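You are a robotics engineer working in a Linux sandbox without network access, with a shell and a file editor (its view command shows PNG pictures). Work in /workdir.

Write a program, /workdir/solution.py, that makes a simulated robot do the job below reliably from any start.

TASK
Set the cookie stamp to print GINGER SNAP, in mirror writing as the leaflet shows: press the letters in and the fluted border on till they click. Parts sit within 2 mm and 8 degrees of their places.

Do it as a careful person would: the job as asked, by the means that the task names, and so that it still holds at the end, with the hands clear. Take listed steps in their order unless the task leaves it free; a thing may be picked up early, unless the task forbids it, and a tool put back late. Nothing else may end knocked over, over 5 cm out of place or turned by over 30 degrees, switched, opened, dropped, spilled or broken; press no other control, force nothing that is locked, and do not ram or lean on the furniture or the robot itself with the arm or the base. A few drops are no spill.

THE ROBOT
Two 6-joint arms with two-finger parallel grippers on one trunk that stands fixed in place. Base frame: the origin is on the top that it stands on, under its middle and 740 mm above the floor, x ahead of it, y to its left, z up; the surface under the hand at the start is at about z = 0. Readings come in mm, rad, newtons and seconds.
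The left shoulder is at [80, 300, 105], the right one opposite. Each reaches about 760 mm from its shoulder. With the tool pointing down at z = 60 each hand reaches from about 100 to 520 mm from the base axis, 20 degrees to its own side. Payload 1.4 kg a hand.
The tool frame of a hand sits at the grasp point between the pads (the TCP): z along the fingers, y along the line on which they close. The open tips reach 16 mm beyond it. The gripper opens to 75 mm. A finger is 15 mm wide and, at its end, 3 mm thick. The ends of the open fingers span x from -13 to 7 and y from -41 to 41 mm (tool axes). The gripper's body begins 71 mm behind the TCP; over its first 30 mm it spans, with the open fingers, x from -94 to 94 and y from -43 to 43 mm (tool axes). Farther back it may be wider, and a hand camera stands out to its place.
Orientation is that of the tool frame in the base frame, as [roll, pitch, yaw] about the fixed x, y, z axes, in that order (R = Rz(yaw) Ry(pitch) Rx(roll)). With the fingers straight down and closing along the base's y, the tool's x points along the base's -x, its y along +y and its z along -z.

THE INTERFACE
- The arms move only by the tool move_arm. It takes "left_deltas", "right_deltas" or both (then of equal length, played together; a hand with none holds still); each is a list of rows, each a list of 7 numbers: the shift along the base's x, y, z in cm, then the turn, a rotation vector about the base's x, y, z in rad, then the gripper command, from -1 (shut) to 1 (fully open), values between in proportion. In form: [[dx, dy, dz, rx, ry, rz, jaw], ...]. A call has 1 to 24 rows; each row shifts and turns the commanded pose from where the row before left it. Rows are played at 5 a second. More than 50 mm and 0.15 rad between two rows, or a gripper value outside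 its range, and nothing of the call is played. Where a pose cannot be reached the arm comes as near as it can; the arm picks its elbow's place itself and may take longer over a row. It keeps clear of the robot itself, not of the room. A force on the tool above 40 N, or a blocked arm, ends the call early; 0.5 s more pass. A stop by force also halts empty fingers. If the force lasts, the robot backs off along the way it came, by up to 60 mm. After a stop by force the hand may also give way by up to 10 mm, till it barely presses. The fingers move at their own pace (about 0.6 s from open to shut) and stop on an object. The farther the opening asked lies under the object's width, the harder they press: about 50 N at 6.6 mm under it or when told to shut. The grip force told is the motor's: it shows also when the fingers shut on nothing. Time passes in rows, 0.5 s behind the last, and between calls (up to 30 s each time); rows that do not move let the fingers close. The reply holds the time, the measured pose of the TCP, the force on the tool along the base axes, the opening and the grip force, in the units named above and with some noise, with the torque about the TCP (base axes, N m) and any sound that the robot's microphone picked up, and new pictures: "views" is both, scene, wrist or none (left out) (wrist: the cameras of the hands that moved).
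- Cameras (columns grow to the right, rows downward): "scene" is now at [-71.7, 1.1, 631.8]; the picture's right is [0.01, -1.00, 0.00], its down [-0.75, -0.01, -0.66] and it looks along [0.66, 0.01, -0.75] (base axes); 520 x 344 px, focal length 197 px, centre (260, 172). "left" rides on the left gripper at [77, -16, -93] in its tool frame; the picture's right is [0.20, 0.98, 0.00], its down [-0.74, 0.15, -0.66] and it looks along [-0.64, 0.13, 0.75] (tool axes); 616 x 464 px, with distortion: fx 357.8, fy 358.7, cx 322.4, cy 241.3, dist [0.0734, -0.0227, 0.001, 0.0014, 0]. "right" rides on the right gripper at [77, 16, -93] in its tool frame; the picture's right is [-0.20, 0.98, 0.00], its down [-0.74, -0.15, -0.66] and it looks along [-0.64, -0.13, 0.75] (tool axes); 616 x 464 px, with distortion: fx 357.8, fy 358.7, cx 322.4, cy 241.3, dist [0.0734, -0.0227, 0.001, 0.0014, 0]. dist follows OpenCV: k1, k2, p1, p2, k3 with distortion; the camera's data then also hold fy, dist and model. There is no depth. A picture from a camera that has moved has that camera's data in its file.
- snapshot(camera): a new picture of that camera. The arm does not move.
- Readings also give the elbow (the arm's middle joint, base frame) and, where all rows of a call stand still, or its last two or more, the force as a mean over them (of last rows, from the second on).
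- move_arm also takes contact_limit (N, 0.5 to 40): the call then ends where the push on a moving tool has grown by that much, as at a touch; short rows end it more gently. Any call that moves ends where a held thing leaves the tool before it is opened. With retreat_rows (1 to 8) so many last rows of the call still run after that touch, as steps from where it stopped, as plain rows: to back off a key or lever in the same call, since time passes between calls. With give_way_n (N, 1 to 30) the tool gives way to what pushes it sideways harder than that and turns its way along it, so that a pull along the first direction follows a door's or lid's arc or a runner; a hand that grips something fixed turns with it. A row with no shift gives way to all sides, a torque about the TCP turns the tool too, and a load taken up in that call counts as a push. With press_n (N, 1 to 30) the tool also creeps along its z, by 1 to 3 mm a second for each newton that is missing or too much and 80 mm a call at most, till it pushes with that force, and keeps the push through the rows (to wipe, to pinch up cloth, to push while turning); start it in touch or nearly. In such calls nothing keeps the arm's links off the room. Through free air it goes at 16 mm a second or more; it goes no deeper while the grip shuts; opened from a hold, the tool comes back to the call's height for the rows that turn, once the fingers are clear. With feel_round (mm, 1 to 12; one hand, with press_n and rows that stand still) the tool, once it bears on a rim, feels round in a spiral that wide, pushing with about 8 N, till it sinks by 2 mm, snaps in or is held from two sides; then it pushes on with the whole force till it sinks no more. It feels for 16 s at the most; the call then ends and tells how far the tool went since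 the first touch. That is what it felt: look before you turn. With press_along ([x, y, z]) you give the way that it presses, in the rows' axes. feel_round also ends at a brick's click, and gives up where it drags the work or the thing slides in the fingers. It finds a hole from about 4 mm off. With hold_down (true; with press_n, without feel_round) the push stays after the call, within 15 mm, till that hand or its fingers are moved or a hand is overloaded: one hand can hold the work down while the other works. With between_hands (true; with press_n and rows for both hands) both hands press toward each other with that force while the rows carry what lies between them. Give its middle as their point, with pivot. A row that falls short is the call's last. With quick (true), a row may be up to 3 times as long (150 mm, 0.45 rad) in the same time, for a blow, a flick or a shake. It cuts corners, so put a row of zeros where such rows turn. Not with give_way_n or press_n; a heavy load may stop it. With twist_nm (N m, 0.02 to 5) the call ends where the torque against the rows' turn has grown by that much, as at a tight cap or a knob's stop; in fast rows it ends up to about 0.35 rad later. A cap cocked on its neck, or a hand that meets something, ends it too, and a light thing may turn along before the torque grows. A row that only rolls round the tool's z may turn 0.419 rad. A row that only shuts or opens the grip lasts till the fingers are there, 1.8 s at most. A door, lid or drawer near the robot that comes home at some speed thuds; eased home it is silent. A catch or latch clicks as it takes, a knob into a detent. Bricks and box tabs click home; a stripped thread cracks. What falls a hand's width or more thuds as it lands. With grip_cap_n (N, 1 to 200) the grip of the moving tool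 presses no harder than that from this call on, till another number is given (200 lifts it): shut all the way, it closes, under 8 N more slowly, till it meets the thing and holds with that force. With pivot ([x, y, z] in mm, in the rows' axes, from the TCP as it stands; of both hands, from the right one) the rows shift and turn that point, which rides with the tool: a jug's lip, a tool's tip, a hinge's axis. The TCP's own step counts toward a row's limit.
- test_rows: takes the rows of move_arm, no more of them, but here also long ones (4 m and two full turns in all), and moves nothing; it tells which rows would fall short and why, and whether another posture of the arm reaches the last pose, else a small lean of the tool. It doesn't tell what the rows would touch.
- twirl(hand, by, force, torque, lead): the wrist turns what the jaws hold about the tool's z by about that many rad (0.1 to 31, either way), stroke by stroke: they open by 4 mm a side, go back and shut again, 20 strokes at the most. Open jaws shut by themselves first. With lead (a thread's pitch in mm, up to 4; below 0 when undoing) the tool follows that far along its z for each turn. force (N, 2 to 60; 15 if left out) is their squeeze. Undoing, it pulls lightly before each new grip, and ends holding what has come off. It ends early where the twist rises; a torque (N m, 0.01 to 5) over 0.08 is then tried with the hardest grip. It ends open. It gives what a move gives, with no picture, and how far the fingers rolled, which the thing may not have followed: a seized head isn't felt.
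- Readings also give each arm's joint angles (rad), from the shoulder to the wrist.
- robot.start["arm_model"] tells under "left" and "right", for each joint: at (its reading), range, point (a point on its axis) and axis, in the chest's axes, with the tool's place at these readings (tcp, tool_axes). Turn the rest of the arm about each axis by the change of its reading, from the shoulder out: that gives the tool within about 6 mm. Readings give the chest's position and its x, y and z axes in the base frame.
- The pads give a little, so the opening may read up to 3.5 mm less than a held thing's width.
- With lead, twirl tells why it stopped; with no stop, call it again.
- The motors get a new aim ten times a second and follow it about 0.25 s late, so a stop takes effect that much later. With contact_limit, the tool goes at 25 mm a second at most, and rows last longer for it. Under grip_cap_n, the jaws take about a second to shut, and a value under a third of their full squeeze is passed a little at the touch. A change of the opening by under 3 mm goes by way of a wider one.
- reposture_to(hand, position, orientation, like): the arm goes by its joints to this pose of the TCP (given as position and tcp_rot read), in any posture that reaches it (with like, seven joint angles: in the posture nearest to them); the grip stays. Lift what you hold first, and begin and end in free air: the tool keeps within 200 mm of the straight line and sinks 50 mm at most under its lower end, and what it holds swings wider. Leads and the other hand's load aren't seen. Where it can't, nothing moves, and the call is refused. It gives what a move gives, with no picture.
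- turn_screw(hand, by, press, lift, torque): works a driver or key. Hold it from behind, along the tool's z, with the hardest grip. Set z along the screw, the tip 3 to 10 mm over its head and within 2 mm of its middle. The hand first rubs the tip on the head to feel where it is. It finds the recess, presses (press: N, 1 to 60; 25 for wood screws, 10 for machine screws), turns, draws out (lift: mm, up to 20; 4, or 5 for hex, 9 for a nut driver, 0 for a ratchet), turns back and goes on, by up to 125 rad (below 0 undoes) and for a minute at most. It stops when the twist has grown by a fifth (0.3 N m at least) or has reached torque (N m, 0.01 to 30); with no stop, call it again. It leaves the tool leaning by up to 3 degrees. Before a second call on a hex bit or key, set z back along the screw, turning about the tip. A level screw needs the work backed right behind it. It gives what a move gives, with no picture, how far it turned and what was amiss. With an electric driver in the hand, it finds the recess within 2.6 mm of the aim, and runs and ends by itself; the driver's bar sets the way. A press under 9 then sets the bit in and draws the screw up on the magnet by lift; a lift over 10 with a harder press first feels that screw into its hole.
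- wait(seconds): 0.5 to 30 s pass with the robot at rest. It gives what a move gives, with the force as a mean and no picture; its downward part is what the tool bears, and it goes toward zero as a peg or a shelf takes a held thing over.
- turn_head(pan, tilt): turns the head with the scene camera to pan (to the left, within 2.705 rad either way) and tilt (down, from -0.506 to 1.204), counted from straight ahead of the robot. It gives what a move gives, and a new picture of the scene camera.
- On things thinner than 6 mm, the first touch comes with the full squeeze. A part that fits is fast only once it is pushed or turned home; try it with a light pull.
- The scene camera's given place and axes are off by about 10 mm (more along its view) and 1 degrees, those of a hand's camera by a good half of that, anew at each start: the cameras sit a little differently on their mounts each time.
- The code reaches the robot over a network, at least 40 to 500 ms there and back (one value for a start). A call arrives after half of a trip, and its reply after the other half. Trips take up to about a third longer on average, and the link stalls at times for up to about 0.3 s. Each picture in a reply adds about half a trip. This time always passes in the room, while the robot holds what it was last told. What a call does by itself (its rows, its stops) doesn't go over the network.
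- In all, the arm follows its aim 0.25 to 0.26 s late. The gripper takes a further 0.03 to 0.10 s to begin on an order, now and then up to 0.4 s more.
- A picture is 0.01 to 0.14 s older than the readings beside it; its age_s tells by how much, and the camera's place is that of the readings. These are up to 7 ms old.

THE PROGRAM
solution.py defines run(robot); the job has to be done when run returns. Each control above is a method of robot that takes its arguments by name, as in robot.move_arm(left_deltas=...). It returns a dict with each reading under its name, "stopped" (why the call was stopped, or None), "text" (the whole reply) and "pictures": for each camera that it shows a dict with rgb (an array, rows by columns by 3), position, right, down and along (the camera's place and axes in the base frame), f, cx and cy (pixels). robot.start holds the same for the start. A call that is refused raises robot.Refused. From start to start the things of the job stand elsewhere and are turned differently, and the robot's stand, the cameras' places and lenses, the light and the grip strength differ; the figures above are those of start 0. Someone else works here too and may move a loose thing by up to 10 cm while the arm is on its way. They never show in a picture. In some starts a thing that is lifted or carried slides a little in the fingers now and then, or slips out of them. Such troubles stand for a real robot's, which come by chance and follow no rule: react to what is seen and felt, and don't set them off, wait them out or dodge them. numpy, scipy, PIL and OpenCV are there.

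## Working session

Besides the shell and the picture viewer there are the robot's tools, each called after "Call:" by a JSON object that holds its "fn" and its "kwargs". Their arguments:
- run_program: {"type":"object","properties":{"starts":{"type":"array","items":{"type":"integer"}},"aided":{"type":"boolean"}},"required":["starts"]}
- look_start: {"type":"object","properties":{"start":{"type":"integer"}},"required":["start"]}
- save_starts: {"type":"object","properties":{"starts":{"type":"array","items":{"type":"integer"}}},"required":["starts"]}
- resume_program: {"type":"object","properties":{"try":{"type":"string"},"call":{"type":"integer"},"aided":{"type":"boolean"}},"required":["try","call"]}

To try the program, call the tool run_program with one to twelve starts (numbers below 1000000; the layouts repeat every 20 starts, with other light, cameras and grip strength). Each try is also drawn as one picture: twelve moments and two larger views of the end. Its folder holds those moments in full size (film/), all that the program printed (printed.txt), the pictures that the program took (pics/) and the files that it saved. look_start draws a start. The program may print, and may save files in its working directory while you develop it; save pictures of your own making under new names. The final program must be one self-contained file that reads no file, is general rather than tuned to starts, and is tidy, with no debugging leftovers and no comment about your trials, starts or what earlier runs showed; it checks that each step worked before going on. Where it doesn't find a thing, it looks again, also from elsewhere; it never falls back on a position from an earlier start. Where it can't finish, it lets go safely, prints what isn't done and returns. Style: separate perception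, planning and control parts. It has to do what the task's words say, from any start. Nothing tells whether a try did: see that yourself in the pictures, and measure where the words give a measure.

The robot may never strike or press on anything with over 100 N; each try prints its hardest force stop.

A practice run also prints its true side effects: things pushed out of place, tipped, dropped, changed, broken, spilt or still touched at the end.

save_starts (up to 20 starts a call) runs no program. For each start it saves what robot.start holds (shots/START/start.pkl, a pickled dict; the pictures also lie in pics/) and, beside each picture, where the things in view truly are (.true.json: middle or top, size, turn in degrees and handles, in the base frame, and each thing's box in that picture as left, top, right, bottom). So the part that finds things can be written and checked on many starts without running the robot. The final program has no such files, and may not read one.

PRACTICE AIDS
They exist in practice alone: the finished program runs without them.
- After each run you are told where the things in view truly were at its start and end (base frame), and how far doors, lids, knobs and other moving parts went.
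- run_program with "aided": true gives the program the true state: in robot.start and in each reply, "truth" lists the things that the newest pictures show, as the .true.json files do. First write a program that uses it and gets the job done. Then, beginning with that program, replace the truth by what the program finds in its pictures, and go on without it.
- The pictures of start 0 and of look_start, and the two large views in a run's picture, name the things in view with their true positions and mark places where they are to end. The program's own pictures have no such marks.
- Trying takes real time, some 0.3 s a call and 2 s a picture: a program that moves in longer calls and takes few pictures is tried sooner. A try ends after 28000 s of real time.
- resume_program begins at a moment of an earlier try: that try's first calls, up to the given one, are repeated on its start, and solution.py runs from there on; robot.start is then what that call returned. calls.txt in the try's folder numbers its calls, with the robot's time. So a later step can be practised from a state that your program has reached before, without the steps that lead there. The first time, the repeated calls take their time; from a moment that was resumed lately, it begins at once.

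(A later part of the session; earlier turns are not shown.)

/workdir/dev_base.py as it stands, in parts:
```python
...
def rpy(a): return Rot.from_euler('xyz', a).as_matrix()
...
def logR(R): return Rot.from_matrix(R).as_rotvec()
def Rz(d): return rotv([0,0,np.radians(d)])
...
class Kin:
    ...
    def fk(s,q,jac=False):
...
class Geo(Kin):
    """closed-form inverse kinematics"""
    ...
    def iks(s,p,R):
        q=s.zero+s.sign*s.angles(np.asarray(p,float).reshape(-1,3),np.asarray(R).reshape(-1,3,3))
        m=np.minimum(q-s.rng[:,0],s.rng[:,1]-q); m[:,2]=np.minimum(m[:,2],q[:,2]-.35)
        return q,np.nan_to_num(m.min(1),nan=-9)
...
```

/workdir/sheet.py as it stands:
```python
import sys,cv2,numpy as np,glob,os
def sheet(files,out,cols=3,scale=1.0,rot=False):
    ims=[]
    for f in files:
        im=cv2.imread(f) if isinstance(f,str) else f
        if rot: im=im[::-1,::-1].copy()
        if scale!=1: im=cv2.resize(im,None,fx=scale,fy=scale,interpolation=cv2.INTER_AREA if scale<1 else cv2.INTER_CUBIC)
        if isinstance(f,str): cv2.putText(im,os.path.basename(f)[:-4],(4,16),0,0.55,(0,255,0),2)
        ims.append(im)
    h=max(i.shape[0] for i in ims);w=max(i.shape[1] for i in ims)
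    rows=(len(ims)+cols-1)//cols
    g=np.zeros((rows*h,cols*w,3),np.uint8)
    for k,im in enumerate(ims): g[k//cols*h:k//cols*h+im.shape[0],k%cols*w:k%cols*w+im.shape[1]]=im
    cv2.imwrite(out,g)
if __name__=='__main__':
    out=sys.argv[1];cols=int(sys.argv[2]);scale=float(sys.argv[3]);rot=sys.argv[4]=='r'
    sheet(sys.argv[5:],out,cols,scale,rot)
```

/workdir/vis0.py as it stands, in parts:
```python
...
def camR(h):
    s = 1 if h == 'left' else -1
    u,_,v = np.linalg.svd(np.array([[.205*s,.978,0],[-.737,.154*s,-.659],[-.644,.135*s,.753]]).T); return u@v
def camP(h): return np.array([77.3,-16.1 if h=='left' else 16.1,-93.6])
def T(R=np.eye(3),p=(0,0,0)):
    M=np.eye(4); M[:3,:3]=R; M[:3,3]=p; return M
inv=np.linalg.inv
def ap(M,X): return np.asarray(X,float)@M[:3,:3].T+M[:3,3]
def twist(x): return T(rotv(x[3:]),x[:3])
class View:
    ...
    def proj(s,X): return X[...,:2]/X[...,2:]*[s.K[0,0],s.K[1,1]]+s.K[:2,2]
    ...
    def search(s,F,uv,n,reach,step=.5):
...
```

View /workdir/tmp/a.png

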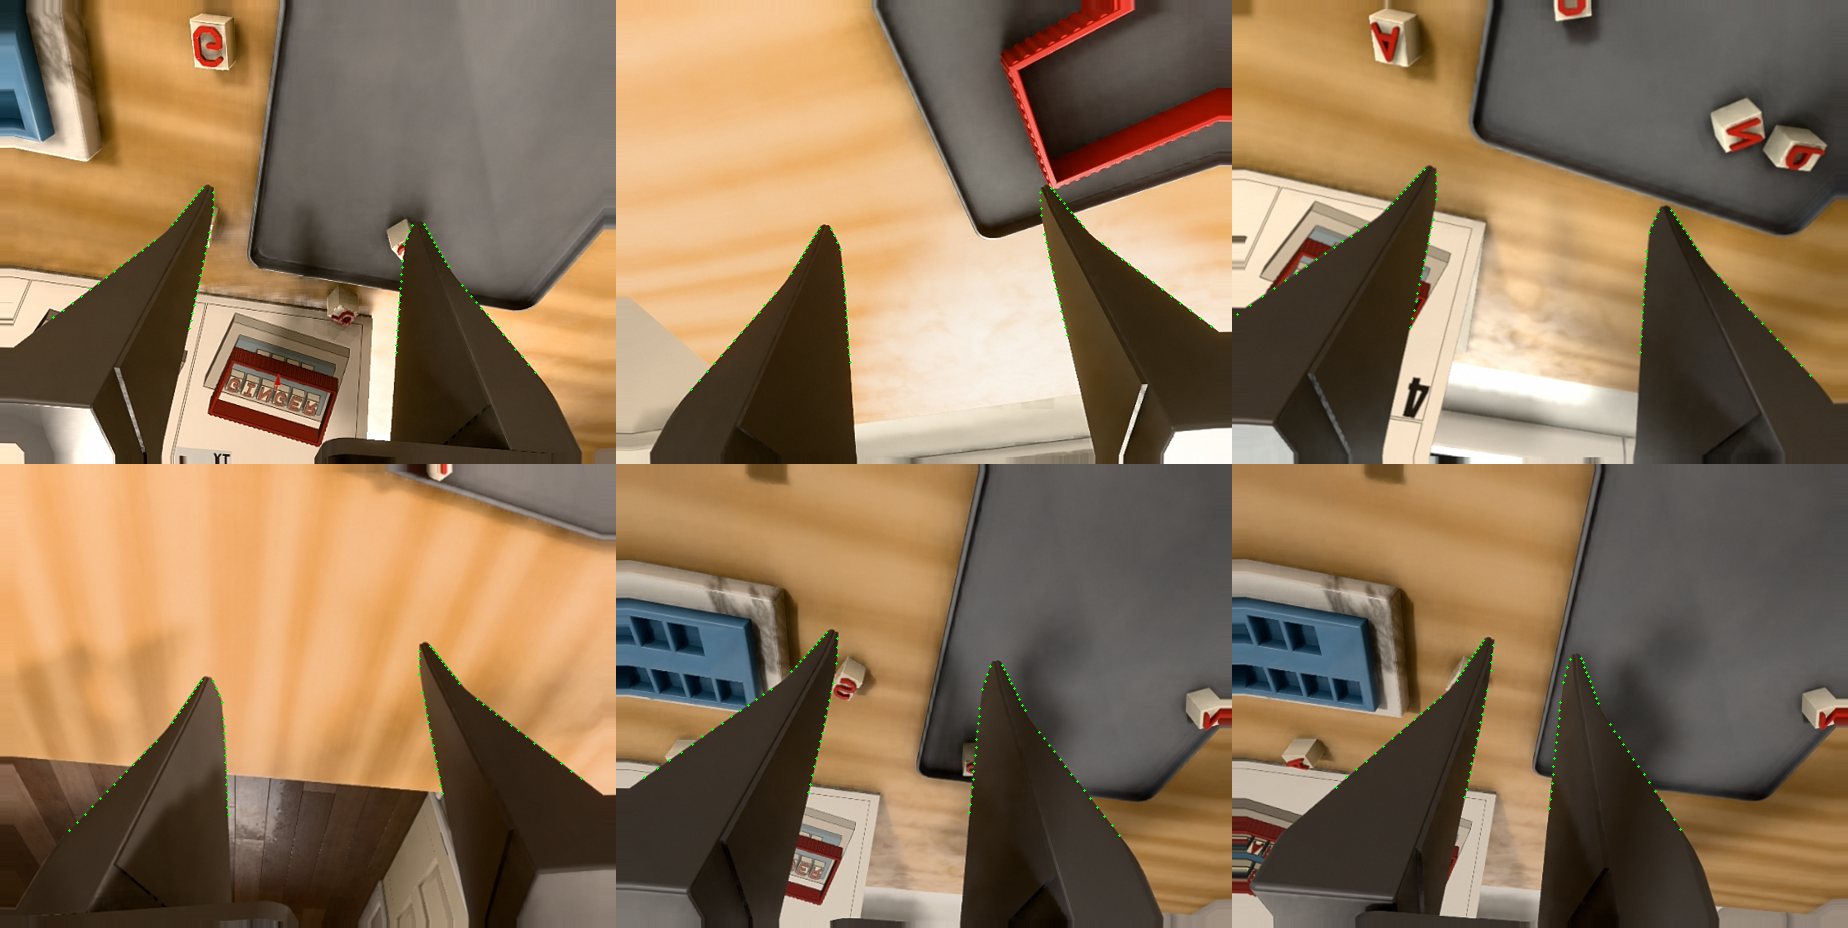

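```bash
cd /workdir; cat > st0.py <<'EOF'
from vis0 import *
from scipy.optimize import least_squares
V,FX=pickle.load(open('tmp/fing.pkl','rb'))
G0=np.array([34.7,65.7,12,17,21,19,20.])
def line(a,b,out,step=2.5,trim=1.5):
    a,b=np.array(a,float),np.array(b,float); L=np.linalg.norm(b-a); n=max(1,int(round(L/step))) if step>0 else int(-step)
    t=(trim+(L-2*trim)*(np.arange(n)+.5)/n)/L
    return np.c_[a+(b-a)*t[:,None],np.tile((b-a)/L,(n,1)),np.tile(out,(n,1))]
def stamp_edges(eye,g,eye0=None):
    ax,by,th,w,l,row,p=g; E=[];kind=[]; e=eye if eye0 is None else eye0
    for n,h,t,k,cnt in (((1,0,0),ax,(0,by,0),34.7,40),((-1,0,0),ax,(0,by,0),34.7,40),((0,1,0),by,(ax,0,0),65.7,22),((0,-1,0),by,(ax,0,0),65.7,22)):
        n=np.array(n,float); seen=e@n>k; c=n*h-[0,0,th*seen]
        E.append(line(c-t,c+t,n+[0,0,-1 if seen else 1],-cnt)); kind+=[1 if seen else 0]*len(E[-1])
    for x,cnt in ((row,6),(-row,4)):
        for i in range(cnt):
            c=np.array([x,(i-(cnt-1)/2)*p,0]); c0=np.array([np.sign(x)*19,(i-(cnt-1)/2)*20,0])
            for n,h,t,k in (((1,0,0),l/2,(0,w/2,0),10.5),((-1,0,0),l/2,(0,w/2,0),10.5),((0,1,0),w/2,(l/2,0,0),8.5),((0,-1,0),w/2,(l/2,0,0),8.5)):
                n=np.array(n,float)
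                if (e-c0)@n>k-3: E.append(line(c+n*h-t,c+n*h+t,-n,-6)); kind+=[2]*len(E[-1])
    return np.vstack(E),np.array(kind)
def geom(v,M,E):
    uv=v.proj(ap(M,E[:,:3])); d=v.proj(ap(M,E[:,:3]+.01*E[:,3:6]))-uv; n=d[:,::-1]*[1,-1]/np.linalg.norm(d,axis=1)[:,None]
    o=v.proj(ap(M,E[:,:3]+.01*E[:,6:9]))-uv
    return uv,n*np.sign((n*o).sum(1))[:,None]
def fingermask(v,mount,w):
    m=np.zeros(v.valid.shape,np.uint8)
    for side in (1,-1):
        for idx in ([V[0],V[1],V[3],V[4],V[5],[6,0,-22]],[V[1],V[2],V[5],[6,0,-14],[-75,3,-64],[9,3,-66],[9,34,-66]]):
            P=(np.array(idx)+[0,w/2,0])*[1,side,1]
            cv2.fillConvexPoly(m,cv2.convexHull(np.round(v.proj(ap(inv(mount),P))).astype(np.int32)),1)
    return cv2.dilate(m,np.ones((9,9),np.uint8))>0
def match(v,M,g,reach,free,sock):
    E,kind=stamp_edges(inv(M)[:3,3],g); uv,n=geom(v,M,E)
    off=np.zeros(len(uv));ok=v.ok(uv,free)
    for sel,F in ((kind<2,v.blue),(kind==2,v.lum)):
        o,s=v.search(F,uv[sel],n[sel],reach); off[sel]=o; ok[sel]&=s>8
    if not sock: ok&=kind<2
    return uv+n*off[:,None],ok&v.ok(uv+n*off[:,None],free),inv(M)[:3,3],kind
def resid(v,M,g,m):
    E,kind=stamp_edges(None,g,m[2]); uv,n=geom(v,M,E); return ((m[0]-uv)*n).sum(1)[m[1]]
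def coarse(v,cam,centre,free):
    s=2.;N=150; A=np.array([[s,0,centre[0]-s*N],[0,s,centre[1]-s*N],[0,0,34],[0,0,1]]); H=v.K@inv(cam)[:3]@A
    b=np.where(v.blue/(v.lum+20)>.15,1.,-1.)*free
    top=cv2.warpPerspective(b.astype(np.float32),H,(2*N,2*N),flags=cv2.WARP_INVERSE_MAP|cv2.INTER_LINEAR)
    k=np.zeros((91,61),np.float32)-.5; k[12:79,13:48]=1
    r=cv2.filter2D(top,-1,k); j,i=np.unravel_index(r.argmax(),r.shape)
    return T(np.eye(3),(A@[i,j,1])[:3])
OBS=[]
for s,d in ((1,'004_start1'),(1,'006_start1'),(8,'006_start8'),(14,'006_start14')):
    for h,tag,o in pickle.load(open(f'runs/{d}/log.pkl','rb')):
        if tag.startswith('st') and h in o.get('pictures',{}):
            tr=[t for t in o['truth'] if 'stamp block' in t['name']]
            if not tr: continue
            v=View(o['pictures'][h]); v.blue=v.rgb[...,2]-v.rgb[...,0]; v.lum=v.rgb.mean(2); v.rgb=v.rgb.astype(np.uint8)
            mount=T(camR(h),camP(h))@twist(FX[(s,h)]); tool=T(rpy(o[h+'_tcp_rot']),o[h+'_position'])
            free=v.valid&~fingermask(v,mount,o[h+'_grip_width'])
            M=inv(tool@mount)@coarse(v,tool@mount,tr[0]['centre'],free)
            for reach in (25,15,10,6,4,3,2,2):
                m=match(v,M,G0,reach,free,reach<5)
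                x=least_squares(lambda x:np.r_[resid(v,M@twist(x),G0,m),x/[10,10,10,.05,.05,.05]*reach/4],np.zeros(6),loss='cauchy',f_scale=max(.4,reach/5),x_scale=[1,1,1,.01,.01,.01],max_nfev=8).x; M=M@twist(x)
            r=resid(v,M,G0,m)
            OBS.append(dict(s=s,h=h,v=v,M=M,m=m,tool=tool,mount=mount,tr=tr[0],q=np.array(o[h+'_joint angles'])[J],good=(np.abs(r)<1).sum(),free=free,d=d))
print([o['good'] for o in OBS])
OBS=[o for o in OBS if o['good']>90]
g=G0.copy()
for it in range(4):
    H=np.zeros((7,7));b=np.zeros(7)
    for o in OBS:
        o['m']=m=match(o['v'],o['M'],g,2,o['free'],True); f=lambda z:resid(o['v'],o['M']@twist(z[7:]),z[:7],m); z=np.r_[g,np.zeros(6)]; r=f(z)
        Jm=np.array([(f(z+1e-4*e)-r)/1e-4 for e in np.eye(13)]).T; w=1/(1+(r/.4)**2); A=Jm.T@(Jm*w[:,None]); c=Jm.T@(w*r); o['A'],o['c']=A,c; Ai=inv(A[7:,7:])
        H+=A[:7,:7]-A[:7,7:]@Ai@A[7:,:7]; b+=c[:7]-A[:7,7:]@Ai@c[7:]
    H[6,6]+=1e9; dg=-np.linalg.solve(H,b); g+=dg
    for o in OBS: o['M']=o['M']@twist(-np.linalg.solve(o['A'][7:,7:],o['c'][7:]+o['A'][7:,:7]@dg))
    print(np.round(g,2),np.median(np.abs(np.concatenate([resid(o['v'],o['M'],g,o['m']) for o in OBS]))))
from sheet import sheet
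ims=[]
for o in OBS[2::12][:6]:
    im=cv2.resize(o['v'].rgb[:,:,::-1],None,fx=1.5,fy=1.5); E,k=stamp_edges(None,g,o['m'][2]); uv,n=geom(o['v'],o['M'],E)
    for p,ok in zip(uv,o['m'][1]): cv2.circle(im,tuple(int(x) for x in np.round((p+.5)*1.5-.5)),1,(0,255,0) if ok else (0,0,255),-1)
    ims.append(im[60:560,150:800])
sheet(ims,'tmp/a.png',3)
pickle.dump([{k:o[k] for k in ('s','h','M','tool','mount','tr','q','good','d')} for o in OBS],open('tmp/stobs.pkl','wb'))
EOF
time python3 st0.py
```

```text
[np.int64(180), np.int64(194), np.int64(210), np.int64(217), np.int64(176), np.int64(86), np.int64(210), np.int64(223), np.int64(223), np.int64(237), np.int64(208), np.int64(232), np.int64(234), np.int64(202), np.int64(244), np.int64(109), np.int64(198), np.int64(204), np.int64(216), np.int64(189), np.int64(191), np.int64(183), np.int64(221), np.int64(197), np.int64(178), np.int64(180), np.int64(144), np.int64(243), np.int64(232), np.int64(229), np.int64(238), np.int64(195), np.int64(223), np.int64(204), np.int64(207), np.int64(226), np.int64(223), np.int64(208), np.int64(190), np.int64(234), np.int64(203), np.int64(232), np.int64(244), np.int64(234), np.int64(190), np.int64(184), np.int64(224), np.int64(239), np.int64(211), np.int64(234), np.int64(222), np.int64(215), np.int64(234), np.int64(213), np.int64(244), np.int64(244), np.int64(244), np.int64(198), np.int64(209), np.int64(223), np.int64(194), np.int64(238), np.int64(244), np.int64(244), np.int64(241), np.int64(197), np.int64(210), np.int64(234)]
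[34.83 65.87 10.05 16.84 20.87 19.03 20.  ] 0.1070774110683224
[34.85 65.9   9.91 16.8  20.87 19.04 20.  ] 0.10539527322270151
[34.86 65.91  9.86 16.79 20.87 19.04 20.  ] 0.10541208251029284
[34.86 65.91  9.84 16.79 20.87 19.05 20.  ] 0.10530963784318756
real	0m27.582s
user	0m27.022s
sys	0m0.509s
```

View /workdir/tmp/a.png

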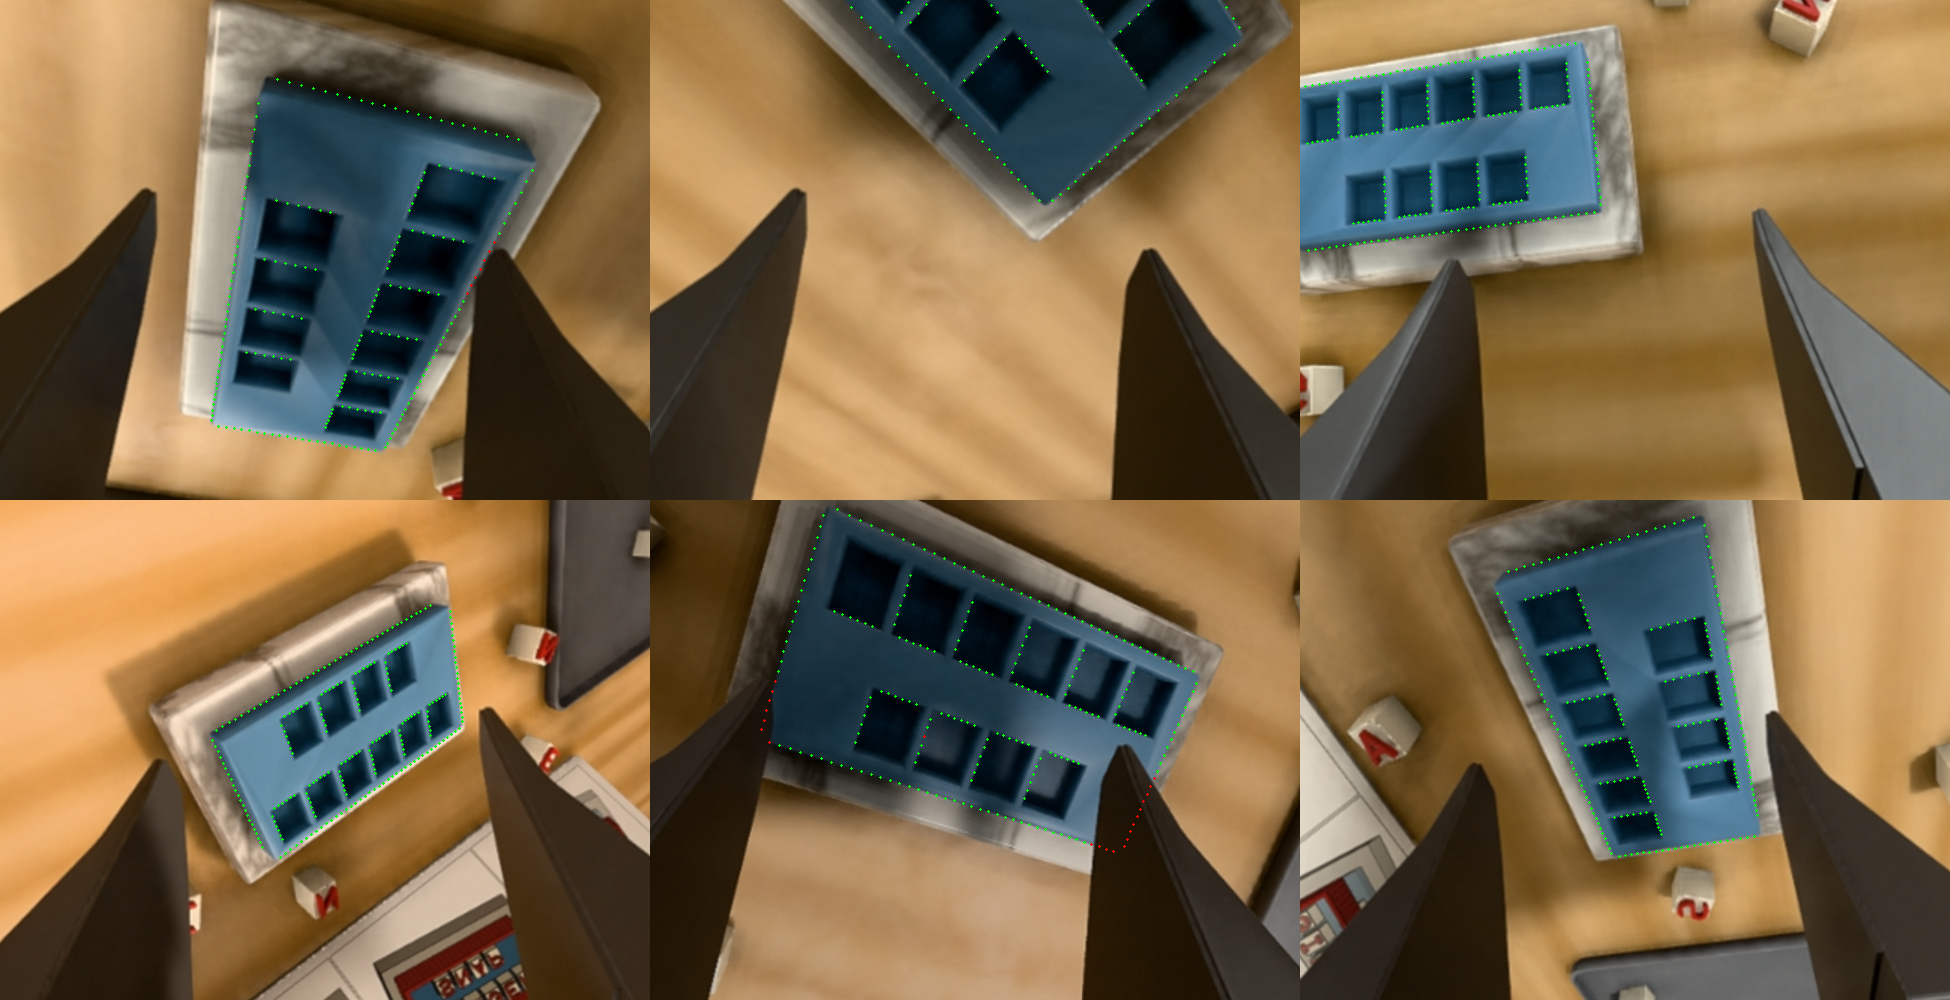

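```bash
cd /workdir; cat > em0.py <<'EOF'
from vis0 import *
np.set_printoptions(suppress=True,linewidth=200,precision=2)
O=pickle.load(open('tmp/stobs.pkl','rb')); last=None
for o in O:
    st=pickle.load(open(f'shots/{o["s"]}/start.pkl','rb')); k=Geo(st,o['h']); tr=o['tr']
    S=T(Rz(tr['yaw']+90),tr['centre'][:2]+[34]); true=S@inv(o['M'])@inv(o['mount'])
    q=k.iks(o['tool'][:3,3],o['tool'][:3,:3])[0][0]; qt=k.iks(true[:3,3],true[:3,:3])[0][0]
    p,R,Jm,P=k.fk(q,True); c=p+R@[-35,0,-100]; lever=np.array([np.cross(c-P[i],[0,0,-1])@Jm[3:,i] for i in range(6)])
    if (o['s'],o['h'])!=last: print(o['s'],o['h']); last=(o['s'],o['h'])
    print(np.round(np.degrees(q)),np.degrees(qt-q),np.round(lever),np.round(true[:3,3]-o['tool'][:3,3],1))
EOF
python3 em0.py
```

```text
1 left
[40. 39. 66. 83. 86. 29.] [-1.07 -0.63  1.42 -0.87 -1.78  1.17] [  0. 393. 226. -26.   9.  -0.] [ 0.1  1.3 -0.6]
[44. 41. 63. 86. 90. -0.] [-1.08 -0.65  1.67 -1.1  -1.65  1.57] [  0. 393. 219. -34.   0.  -0.] [-0.9  1.9 -2.5]
[ 44.  25.  85.  70.  91. -46.] [-0.76 -0.23  1.05 -0.34 -1.57  1.4 ] [  0. 354. 243.  -8.  -7.   0.] [-3.8  2.6 -3.7]
[ 54.  33.  78.  76. 108. -65.] [-1.   -0.12  1.15 -0.59 -1.63  1.51] [  0. 373. 229. -21. -28.   0.] [-2.   5.5 -6.3]
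[ 62.  39.  78.  80. 126. -63.] [-1.07 -0.48  1.89 -1.26 -1.74  1.47] [  0. 371. 205. -40. -44.   0.] [-1.5  8.6 -8.1]
[51. 16. 82. 75. 98. 50.] [-1.22 -0.33  0.83  0.22 -2.52  0.82] [  0. 334. 261.  10.  -2.  -0.] [-2.7  2.4 -1.1]
[34. 24. 73. 81. 77. 50.] [-0.9  -1.02  1.59 -0.6  -1.6   1.34] [  0. 358. 250.  -1.  21.  -1.] [-1.3  1.7  1.5]
[28. 32. 73. 81. 71. 72.] [-0.85 -0.63  1.1  -0.51 -1.58  1.26] [  0. 375. 234. -18.  30.   0.] [0.9 1.1 2.1]
[35. 30. 72. 80. 79. 79.] [-0.99 -0.74  1.55 -0.57 -1.81  1.19] [  0. 375. 245.  -7.  21.   0.] [-0.3  2.2  0.6]
[29. 13. 99. 59. 72. 92.] [-1.   -0.39  0.82  0.04 -1.91  0.9 ] [  0. 331. 273.  23.  29.  -1.] [-0.9  2.4  1.5]
[ 21.  20.  85.  72.  59. 109.] [-1.04 -0.9   1.25 -0.41 -1.99  0.86] [  0. 352. 262.  10.  41.   1.] [0.  3.3 4.1]
[ 17. -17. 146.  12.  51. 108.] [-1.21 -0.55  0.73  0.33 -2.4   0.43] [  0. 230. 306.  78.  38.  -4.] [-3.6  3.1  2.2]
[ 29.  -8. 115.  48.  67.  30.] [-0.97 -0.09  0.31  0.4  -1.56  1.23] [  0. 264. 299.  47.  28.  -5.] [-1.6  1.2  1.1]
[ 8. 20. 98. 71. 39. 12.] [-1.09 -0.28 -0.19  0.53 -1.52  1.  ] [  0. 307. 216. -28.  52.  -6.] [2.9 2.  6.6]
[ 52.  22.  86.  72. 100. -98.] [-1.17 -1.07  2.11 -0.89 -2.29  0.83] [  0. 351. 254.   2. -20.  -0.] [-3.7  6.8 -5.6]
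[  68.   11.  109.   54.  131. -111.] [-0.84 -1.16  2.65 -1.54 -1.83  0.71] [  0. 308. 258.  15. -49.  -1.] [-1.7  9.2 -9.6]
1 right
[ 28.  13. 103.  45.  51.  57.] [ 0.29 -0.2  -0.34  1.51  1.86  1.49] [  0. 341. 280.  34.  45.  -5.] [-1.2 -2.  -1.4]
[32. 18. 96. 49. 56. 87.] [ 0.14  0.05 -0.21  1.23  1.5   1.27] [  0. 364. 284.  36.  42.  -3.] [-0.2 -2.5 -3.2]
[22. 36. 80. 69. 39. 99.] [-0.07 -0.6   0.59 -0.2   1.28  1.41] [  0. 392. 238.  -8.  57.   2.] [ 0.1 -2.4 -2.1]
[28. 37. 72. 74. 47. 77.] [-0.06  0.4  -0.32  0.71  0.85  1.29] [  0. 403. 243.  -8.  51.  -1.] [ 0.9 -1.4 -3.3]
[42. 33. 68. 74. 78. 73.] [ 0.12  0.51 -0.07  0.92  1.29  1.53] [  0. 406. 263.  11.  22.  -1.] [-0.1 -3.2 -4.9]
[45. 28. 68. 74. 81. 90.] [0.21 0.38 0.17 0.77 1.31 1.26] [  0. 398. 275.  26.  19.  -2.] [-0.2 -3.1 -5.5]
[ 49.  11.  92.  56.  87. 112.] [0.18 0.26 0.4  0.81 1.12 1.13] [  0. 356. 305.  53.  11.  -3.] [-0.6 -4.1 -6.3]
[27. 29. 77. 73. 49. 17.] [ 0.13  0.21 -0.98  1.6   1.64  1.88] [  0. 375. 246.  -6.  46.  -6.] [-0.8 -2.1  1. ]
[27. 29. 76. 75. 49. 15.] [ 0.12  0.07 -0.69  1.18  1.6   1.83] [  0. 372. 243.  -9.  45.  -6.] [-0.5 -2.   0.6]
[ 60.  41.  54.  85. 103. -46.] [ 0.08  1.55 -1.97  2.21  0.9   1.23] [  0. 417. 243.  -7. -22.   1.] [-0.3 -2.9 -0.9]
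[  75.   15.  113.   36.  138. -113.] [-0.17  0.96 -0.04  0.95  1.04  1.04] [  0. 334. 267.  36. -52.  -0.] [ 1.6 -4.6 -4.1]
[  63.    1.  113.   36.  114. -113.] [0.5  0.65 0.28 0.57 1.7  1.11] [  0. 320. 315.  67. -31.   3.] [-0.9 -3.7 -4.5]
8 left
[33. 23. 75. 73. 71. 52.] [ 1.45  0.54 -0.53  0.11  3.1  -3.07] [  0. 368. 266.  15.  28.  -3.] [-1.1  0.6 -6.1]
[ 18.  14. 108.  41.  44.  82.] [ 1.51 -0.4   0.81 -1.35  2.9  -2.8 ] [  0. 335. 270.  31.  52.  -3.] [-4.9 -3.5 -8.6]
[ 45.  -2. 113.  37.  89.  73.] [ 1.22  1.74 -1.47  1.11  2.38 -3.37] [  0. 312. 321.  71.   8.  -5.] [ 0.2 -0.6 -6.4]
[ 66.  22.  97.  53. 129. -90.] [ 1.    2.17 -1.08  0.55  3.79 -2.91] [  0. 357. 259.  16. -48.   1.] [ 2.3 -6.2  0.4]
[  61.   22.   93.   57.  121. -105.] [ 1.42  1.55 -0.38 -0.09  4.19 -2.55] [  0. 368. 268.  21. -41.   0.] [ 0.9 -6.   0.5]
[  56.   24.   85.   64.  109. -110.] [ 1.34  1.34 -0.75  0.14  3.46 -2.95] [  0. 377. 270.  19. -29.   0.] [ 1.7 -6.5  0.1]
[  57.   37.   63.   83.  110. -106.] [ 1.06  1.43 -1.09  0.18  3.04 -2.9 ] [  0. 406. 246.  -6. -31.  -1.] [ 3.  -7.2 -0.6]
[  68.   35.   77.   77.  133. -101.] [ 0.87  2.33 -1.55  1.1   3.04 -2.74] [  0. 384. 232. -17. -51.  -3.] [ 1.4 -8.6 -2.1]
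8 right
[45.  8. 98. 53. 90.  1.] [-1.94  1.28 -0.86  2.26 -2.6  -2.18] [  0. 330. 292.  40.   0.  -0.] [ 0.2 -8.1 -4.3]
[ 55.  26.  68.  79. 103.  24.] [-1.77  0.83 -0.41  1.61 -2.55 -2.39] [  0. 373. 256.   7. -12.   1.] [ 1.  -8.3 -3.4]
[ 22.   6. 105.  53.  55.  27.] [-1.16  1.95 -2.09  3.42 -1.66 -1.88] [  0. 304. 277.  27.  40.  -6.] [-0.  -4.1  1.2]
[15. 31. 84. 68. 38. 67.] [-0.98  2.25 -3.35  3.98 -1.71 -2.23] [  0. 374. 237. -10.  58.  -2.] [ 5.3 -3.7  4.9]
[19. 40. 67. 82. 46. 99.] [-1.25  2.41 -3.99  4.06 -1.72 -1.84] [  0. 406. 235. -17.  52.   2.] [ 6.3 -4.8  5.3]
[31. 35. 70. 76. 70. 92.] [-1.3   1.51 -1.68  2.54 -1.97 -1.45] [  0. 402. 251.  -1.  31.   0.] [ 0.8 -5.   0.5]
[ 36.  34.  62.  81.  74. -39.] [-1.24  1.55 -1.8   2.43 -1.51 -0.82] [  0. 397. 248.  -2.  12.  -2.] [ 0.5 -5.3 -1.5]
[ 62.  18.  97.  55. 120. -94.] [-1.78 -0.04  1.57 -0.2  -2.21 -1.94] [  0. 353. 271.  23. -40.   1.] [  2.5 -10.  -11.7]
[  66.   22.   99.   51.  129. -102.] [-1.67 -0.2   2.25 -1.36 -1.54 -2.31] [  0. 357. 259.  19. -48.   0.] [  4.2 -10.3 -12.3]
[ 67.  35.  77.  74. 131. -70.] [-1.55 -0.48  2.47 -1.4  -1.2  -2.04] [  0. 386. 236. -14. -50.   1.] [  5.1 -10.4  -9.8]
14 left
[ 47.  20.  81.  69.  88. -11.] [-0.95  0.65 -0.63  1.8  -1.19 -0.62] [  0. 356. 268.  16.   0.   0.] [-1.2  5.6 -1. ]
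[ 55.  23.  79.  69. 100.   9.] [-1.33  1.16 -1.04  1.99 -2.14 -1.65] [  0. 369. 265.  13. -11.   1.] [ 0.3  5.8 -2.9]
[49. 39. 56. 84. 92. -9.] [-1.04  1.49 -1.98  2.03 -0.7  -0.14] [  0. 409. 241.  -8.  -3.   0.] [ 2.8  4.8 -1.2]
[ 45.  26.  76.  72.  83. -45.] [-0.9   0.76 -0.43  1.58 -1.02 -0.42] [  0. 377. 260.   7.   2.  -0.] [-1.3  5.7 -2.8]
[  64.   10.  107.   47.  115. -108.] [-1.34  0.1   1.16  0.07 -1.54 -1.14] [  0. 331. 286.  40. -34.   1.] [ 1.7  7.9 -9.7]
[45. 37. 58. 85. 90. 88.] [-1.23  0.31 -0.06  0.87 -1.67 -1.48] [  0. 409. 249.  -0.  10.  -0.] [ 0.6  5.6 -0.5]
[ 40.  33.  66.  80.  80. 101.] [-1.28  0.87 -0.65  1.45 -1.35 -1.05] [  0. 398. 255.   3.  20.   0.] [ 1.7  5.9 -1.6]
[ 29.  20.  93.  58.  61. 107.] [-1.1   0.01  0.28  1.1  -1.03 -1.04] [  0. 362. 270.  21.  39.  -0.] [-0.8  6.4 -0.1]
[ 26.  10. 115.  35.  54. 112.] [-1.12  0.5  -0.32  2.15 -1.4  -1.41] [  0. 327. 282.  46.  43.  -1.] [-2.   5.8 -1.3]
[ 20.   9. 118.  31.  43. 110.] [-1.11  0.47 -0.56  1.85 -1.09 -1.  ] [  0. 317. 275.  44.  51.  -1.] [1.  5.3 0.5]
14 right
[ 57.   7.  96.  62. 103.  41.] [ 1.   -0.19  0.29  0.3   2.04  5.42] [  0. 315. 281.  29.  -9.   0.] [-2.1  1.9 -0.1]
[44.  6. 97. 59. 86. 75.] [ 1.06 -0.8   1.13 -0.55  2.76  4.93] [  0. 323. 295.  42.  12.  -3.] [ 0.6  0.2 -1.9]
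[26. 31. 78. 74. 59. 98.] [ 0.47 -1.44  2.12 -1.71  2.06  5.02] [  0. 381. 244.  -7.  41.   1.] [ 0.8 -1.5 -4.5]
[ 26.  20.  97.  58.  59. 103.] [ 0.45 -1.06  1.47 -0.41  2.33  4.89] [  0. 349. 259.  14.  41.   0.] [-0.4 -3.4 -5.1]
[20. 27. 80. 77. 49. 43.] [ 0.93 -1.39  1.63 -1.62  2.85  5.83] [  0. 356. 238. -14.  48.  -4.] [-1.5  2.2 -3.9]
[ 53.  26.  74.  77.  98. -22.] [ 1.43 -0.04  0.57 -0.23  3.05  6.83] [  0. 366. 250.  -2. -13.   1.] [-5.3  1.5 -0.7]
[ 47.  32.  67.  80.  91. -42.] [ 1.39 -0.94  1.72 -1.43  3.36  6.38] [  0. 387. 248.  -4.  -7.   0.] [-4.5  0.   0.3]
[ 54.  37.  64.  84.  98. -66.] [ 0.98 -1.04  2.16 -1.97  2.51  6.23] [  0. 395. 238. -14. -18.  -0.] [-3.4 -1.4  0.2]
[ 64.  39.  67.  84. 118. -69.] [ 1.09 -1.05  2.38 -2.14  2.39  6.02] [  0. 391. 226. -26. -38.   0.] [-4.5 -0.8  1. ]
[ 70.  18. 102.  57. 131. -85.] [ 1.2  -0.25  1.56 -0.62  2.9   6.48] [  0. 330. 248.   6. -50.   1.] [-5.1 -5.6  1.3]
[ 61.  -1. 114.  44. 115. -67.] [ 1.76 -0.31  0.69  0.06  3.62  5.84] [  0. 290. 295.  46. -32.   4.] [-5.7 -3.6  1.9]
```

```bash
cd /workdir; cat > em1.py <<'EOF'
from vis0 import *
from scipy.optimize import least_squares
np.set_printoptions(suppress=True,linewidth=200,precision=2)
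O=[o for o in pickle.load(open('tmp/stobs.pkl','rb')) if o['good']>150]
keys=sorted(set((o['s'],o['h']) for o in O)); K={k:Geo(pickle.load(open(f'shots/{k[0]}/start.pkl','rb')),k[1]) for k in keys}
for o in O:
    k=K[o['s'],o['h']]; tr=o['tr']; o['S']=T(Rz(tr['yaw']+90),tr['centre'][:2]+[34]); o['q']=q=k.iks(o['tool'][:3,3],o['tool'][:3,:3])[0][0]
    p,R,Jm,P=k.fk(q,True); c=p+R@[-35,0,-100]; o['lever']=np.array([np.cross(c-P[i],[0,0,-1])@Jm[3:,i] for i in range(6)])
def run(mountsig,basesig,flex,gain,glob):
    def f(z,pri=True):
        g=z[:12]; r=[]
        for o in O:
            i=keys.index((o['s'],o['h'])); y=z[12+24*i:36+24*i]; k=K[keys[i]]
            q=o['q']+y[:6]+g[6:]*o['lever']/300*flex+y[18:]*gain*(o['q']-k.at); p,R=k.fk(q)
            tool=twist(y[12:18]*basesig)@T(R,p)@twist(g[:6]*glob); cam=tool@o['mount']@twist(y[6:12]*mountsig)
            E=inv(o['S'])@cam@o['M']; r.append(np.r_[E[:3,3],np.degrees(logR(E[:3,:3]))*3])
        r=np.array(r)
        if not pri: return r
        return np.r_[r.ravel(),g*.01,(z[12:].reshape(-1,24)*np.r_[[20]*6,[1]*18]).ravel()*.5]
    z=np.zeros(12+24*len(keys))
    for _ in range(3):
        r=f(z); Jm=np.array([(f(z+1e-5*e)-r)/1e-5 for e in np.eye(len(z))]).T; z=z-np.linalg.lstsq(Jm,r,rcond=None)[0]
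    r=f(z,False); print('rms',np.sqrt((r**2).mean(0))/[1,1,1,3,3,3],'glob',z[:3],np.degrees(z[3:12]))
    return z
m0=np.zeros(6); m1=np.array([2,2,2,.01,.01,.01]); b1=np.array([5,5,5,.01,.01,.01])
run(m0,m0,0,0,0); run(m0,m0,0,0,1); run(m0,m0,1,0,1); z=run(m1,m0,1,0,0); print(z[12:].reshape(-1,24)[:,6:12]*m1*[1,1,1,57,57,57]); z=run(m0,b1,1,0,1);print(z[12:].reshape(-1,24)[:,12:18]*b1*[1,1,1,57,57,57]); z=run(m0,m0,1,.02,1)
EOF
time python3 em1.py
```

```text
rms [1.49 1.11 1.52 0.48 0.53 0.38] glob [0. 0. 0.] [0. 0. 0. 0. 0. 0. 0. 0. 0.]
rms [1.41 1.14 1.54 0.48 0.51 0.39] glob [ 0.28  1.18 -0.6 ] [ 0.13  0.11  1.2   0.    0.    0.    0.   -0.    0.  ]
rms [1.21 1.12 1.55 0.44 0.48 0.39] glob [0.07 1.12 0.81] [ 0.16  0.24  1.29  0.    0.21 -0.56  3.38  1.04 -5.85]
rms [1.   0.75 1.42 0.43 0.45 0.33] glob [0. 0. 0.] [ 0.    0.    0.    0.    0.31 -0.53  3.19  1.44 -7.83]
[[-0.55 -0.61  0.93  0.14  0.15  0.2 ]
 [-0.05 -1.99 -0.32 -0.22 -0.07 -0.02]
 [ 0.87 -0.07  0.46  0.7  -0.3  -0.27]
 [ 1.45 -1.19  1.6   0.35 -0.31 -0.66]
 [-0.47  0.57 -0.07  0.2   0.    0.14]
 [ 1.25  2.26 -1.1   0.39 -0.2  -0.17]]
rms [0.86 0.74 0.68 0.22 0.3  0.26] glob [-0.28  1.16  1.84] [  0.11   0.45   1.44   0.     0.27   0.29   2.73   2.36 -12.15]
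[[ 1.87  6.32 -5.08  0.85 -0.58 -0.01]
 [ 0.29 -3.08 -2.67 -0.96 -1.09 -0.04]
 [ 1.87 -4.14 -2.3   0.54 -1.44 -0.19]
 [ 9.41 -8.18 -3.16 -0.58 -0.59  0.5 ]
 [ 4.3   6.07 -0.77  1.21  0.23 -0.18]
 [-2.13 -3.05  5.86 -0.64 -0.66 -0.16]]
rms [0.89 0.8  1.36 0.41 0.45 0.34] glob [0.14 1.36 2.66] [ 0.1   0.27  1.4   0.    2.44 -1.92  3.99  1.39 -7.34]
real	0m34.778s
user	0m36.729s
sys	0m0.069s
```

```bash
cd /workdir; cat > gl0.py <<'EOF'
from vis0 import *
from scipy.optimize import least_squares
V,FX=pickle.load(open('tmp/fing.pkl','rb'))
O=[o for o in pickle.load(open('tmp/stobs.pkl','rb')) if o['good']>150]
keys=sorted(set((o['s'],o['h']) for o in O)); K={k:Geo(pickle.load(open(f'shots/{k[0]}/start.pkl','rb')),k[1]) for k in keys}
CAL={}
def truetool(key,tool,y):
    k=K[key]; q=k.iks(tool[:3,3],tool[:3,:3])[0][0]; p,R=k.fk(q+y[:6]); return twist(y[6:])@T(R,p)
for key in keys:
    oo=[o for o in O if (o['s'],o['h'])==key]
    def f(y):
        r=[]
        for o in oo:
            tr=o['tr']; E=inv(T(Rz(tr['yaw']+90),tr['centre'][:2]+[34]))@truetool(key,o['tool'],y)@o['mount']@o['M']; r+=list(np.r_[E[:3,3],np.degrees(logR(E[:3,:3]))*3])
        return np.r_[r,y/np.r_[[.05]*6,5,5,5,.01,.01,.01]]
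    CAL[key]=least_squares(f,np.zeros(12),x_scale='jac').x
L=[]
for s,d in ((1,'004_start1'),(1,'006_start1'),(8,'006_start8'),(14,'006_start14')):
    for h,tag,o in pickle.load(open(f'runs/{d}/log.pkl','rb')):
        if h not in o.get('pictures',{}): continue
        v=View(o['pictures'][h]); v.rgb=v.rgb.astype(np.uint8); cam=truetool((s,h),T(rpy(o[h+'_tcp_rot']),o[h+'_position']),CAL[s,h])@T(camR(h),camP(h))@twist(FX[s,h])
        for t in o['truth']:
            if t['size'][0]==16:
                M=inv(cam)@T(Rz(t['yaw']),np.array(t['centre'])-[0,0,13]); X=ap(M,[0,0,26]); 
                if X[2]<50: continue
                uv=v.proj(X); e=inv(M)[:3,3]-[0,0,26]
                if 30<uv[0]<586 and 30<uv[1]<330 and np.linalg.norm(X)<230:
                    L.append(dict(n=t['name'][7].upper(),v=v,M=M,d=np.linalg.norm(X),ang=np.degrees(np.arccos(e[2]/np.linalg.norm(e))),key=(s,h),w=o[h+'_grip_width'],uv=uv))
pickle.dump(L,open('tmp/letobs.pkl','wb'))
from sheet import sheet
ims=[]
for n in 'GINERSAP':
    c=sorted([l for l in L if l['n']==n and (l['uv'][1]<190)],key=lambda l:l['d']+2*l['ang'])[:3]; print(n,len([l for l in L if l['n']==n]),[(int(l['d']),int(l['ang'])) for l in c])
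    for l in (c*3)[:3]:
        s=1/10;N=150; A=np.array([[s,0,-s*N],[0,-s,s*N],[0,0,26],[0,0,1]]); H=l['v'].K@l['M'][:3]@A
        im=cv2.warpPerspective(l['v'].rgb,H,(2*N,2*N),flags=cv2.WARP_INVERSE_MAP|cv2.INTER_CUBIC)[:,:,::-1].copy()
        for a in range(-10,11,2):
            for b in range(-10,11,2): cv2.circle(im,(N+a*10,N+b*10),1 if a or b else 3,(0,255,0),-1)
        ims.append(im)
sheet(ims,'tmp/a.png',6)
EOF
time python3 gl0.py
```

```text
G 12 [(190, 16), (204, 12), (160, 38)]
I 6 [(178, 25), (163, 33), (224, 23)]
N 11 [(205, 15), (163, 36), (210, 22)]
E 5 [(121, 18), (209, 18), (209, 18)]
R 4 [(156, 41), (180, 40), (173, 48)]
S 10 [(199, 23), (190, 28), (156, 49)]
A 8 [(163, 48), (223, 28), (193, 53)]
P 8 [(159, 48), (161, 49), (165, 48)]
real	0m3.966s
user	0m4.427s
sys	0m0.157s
```

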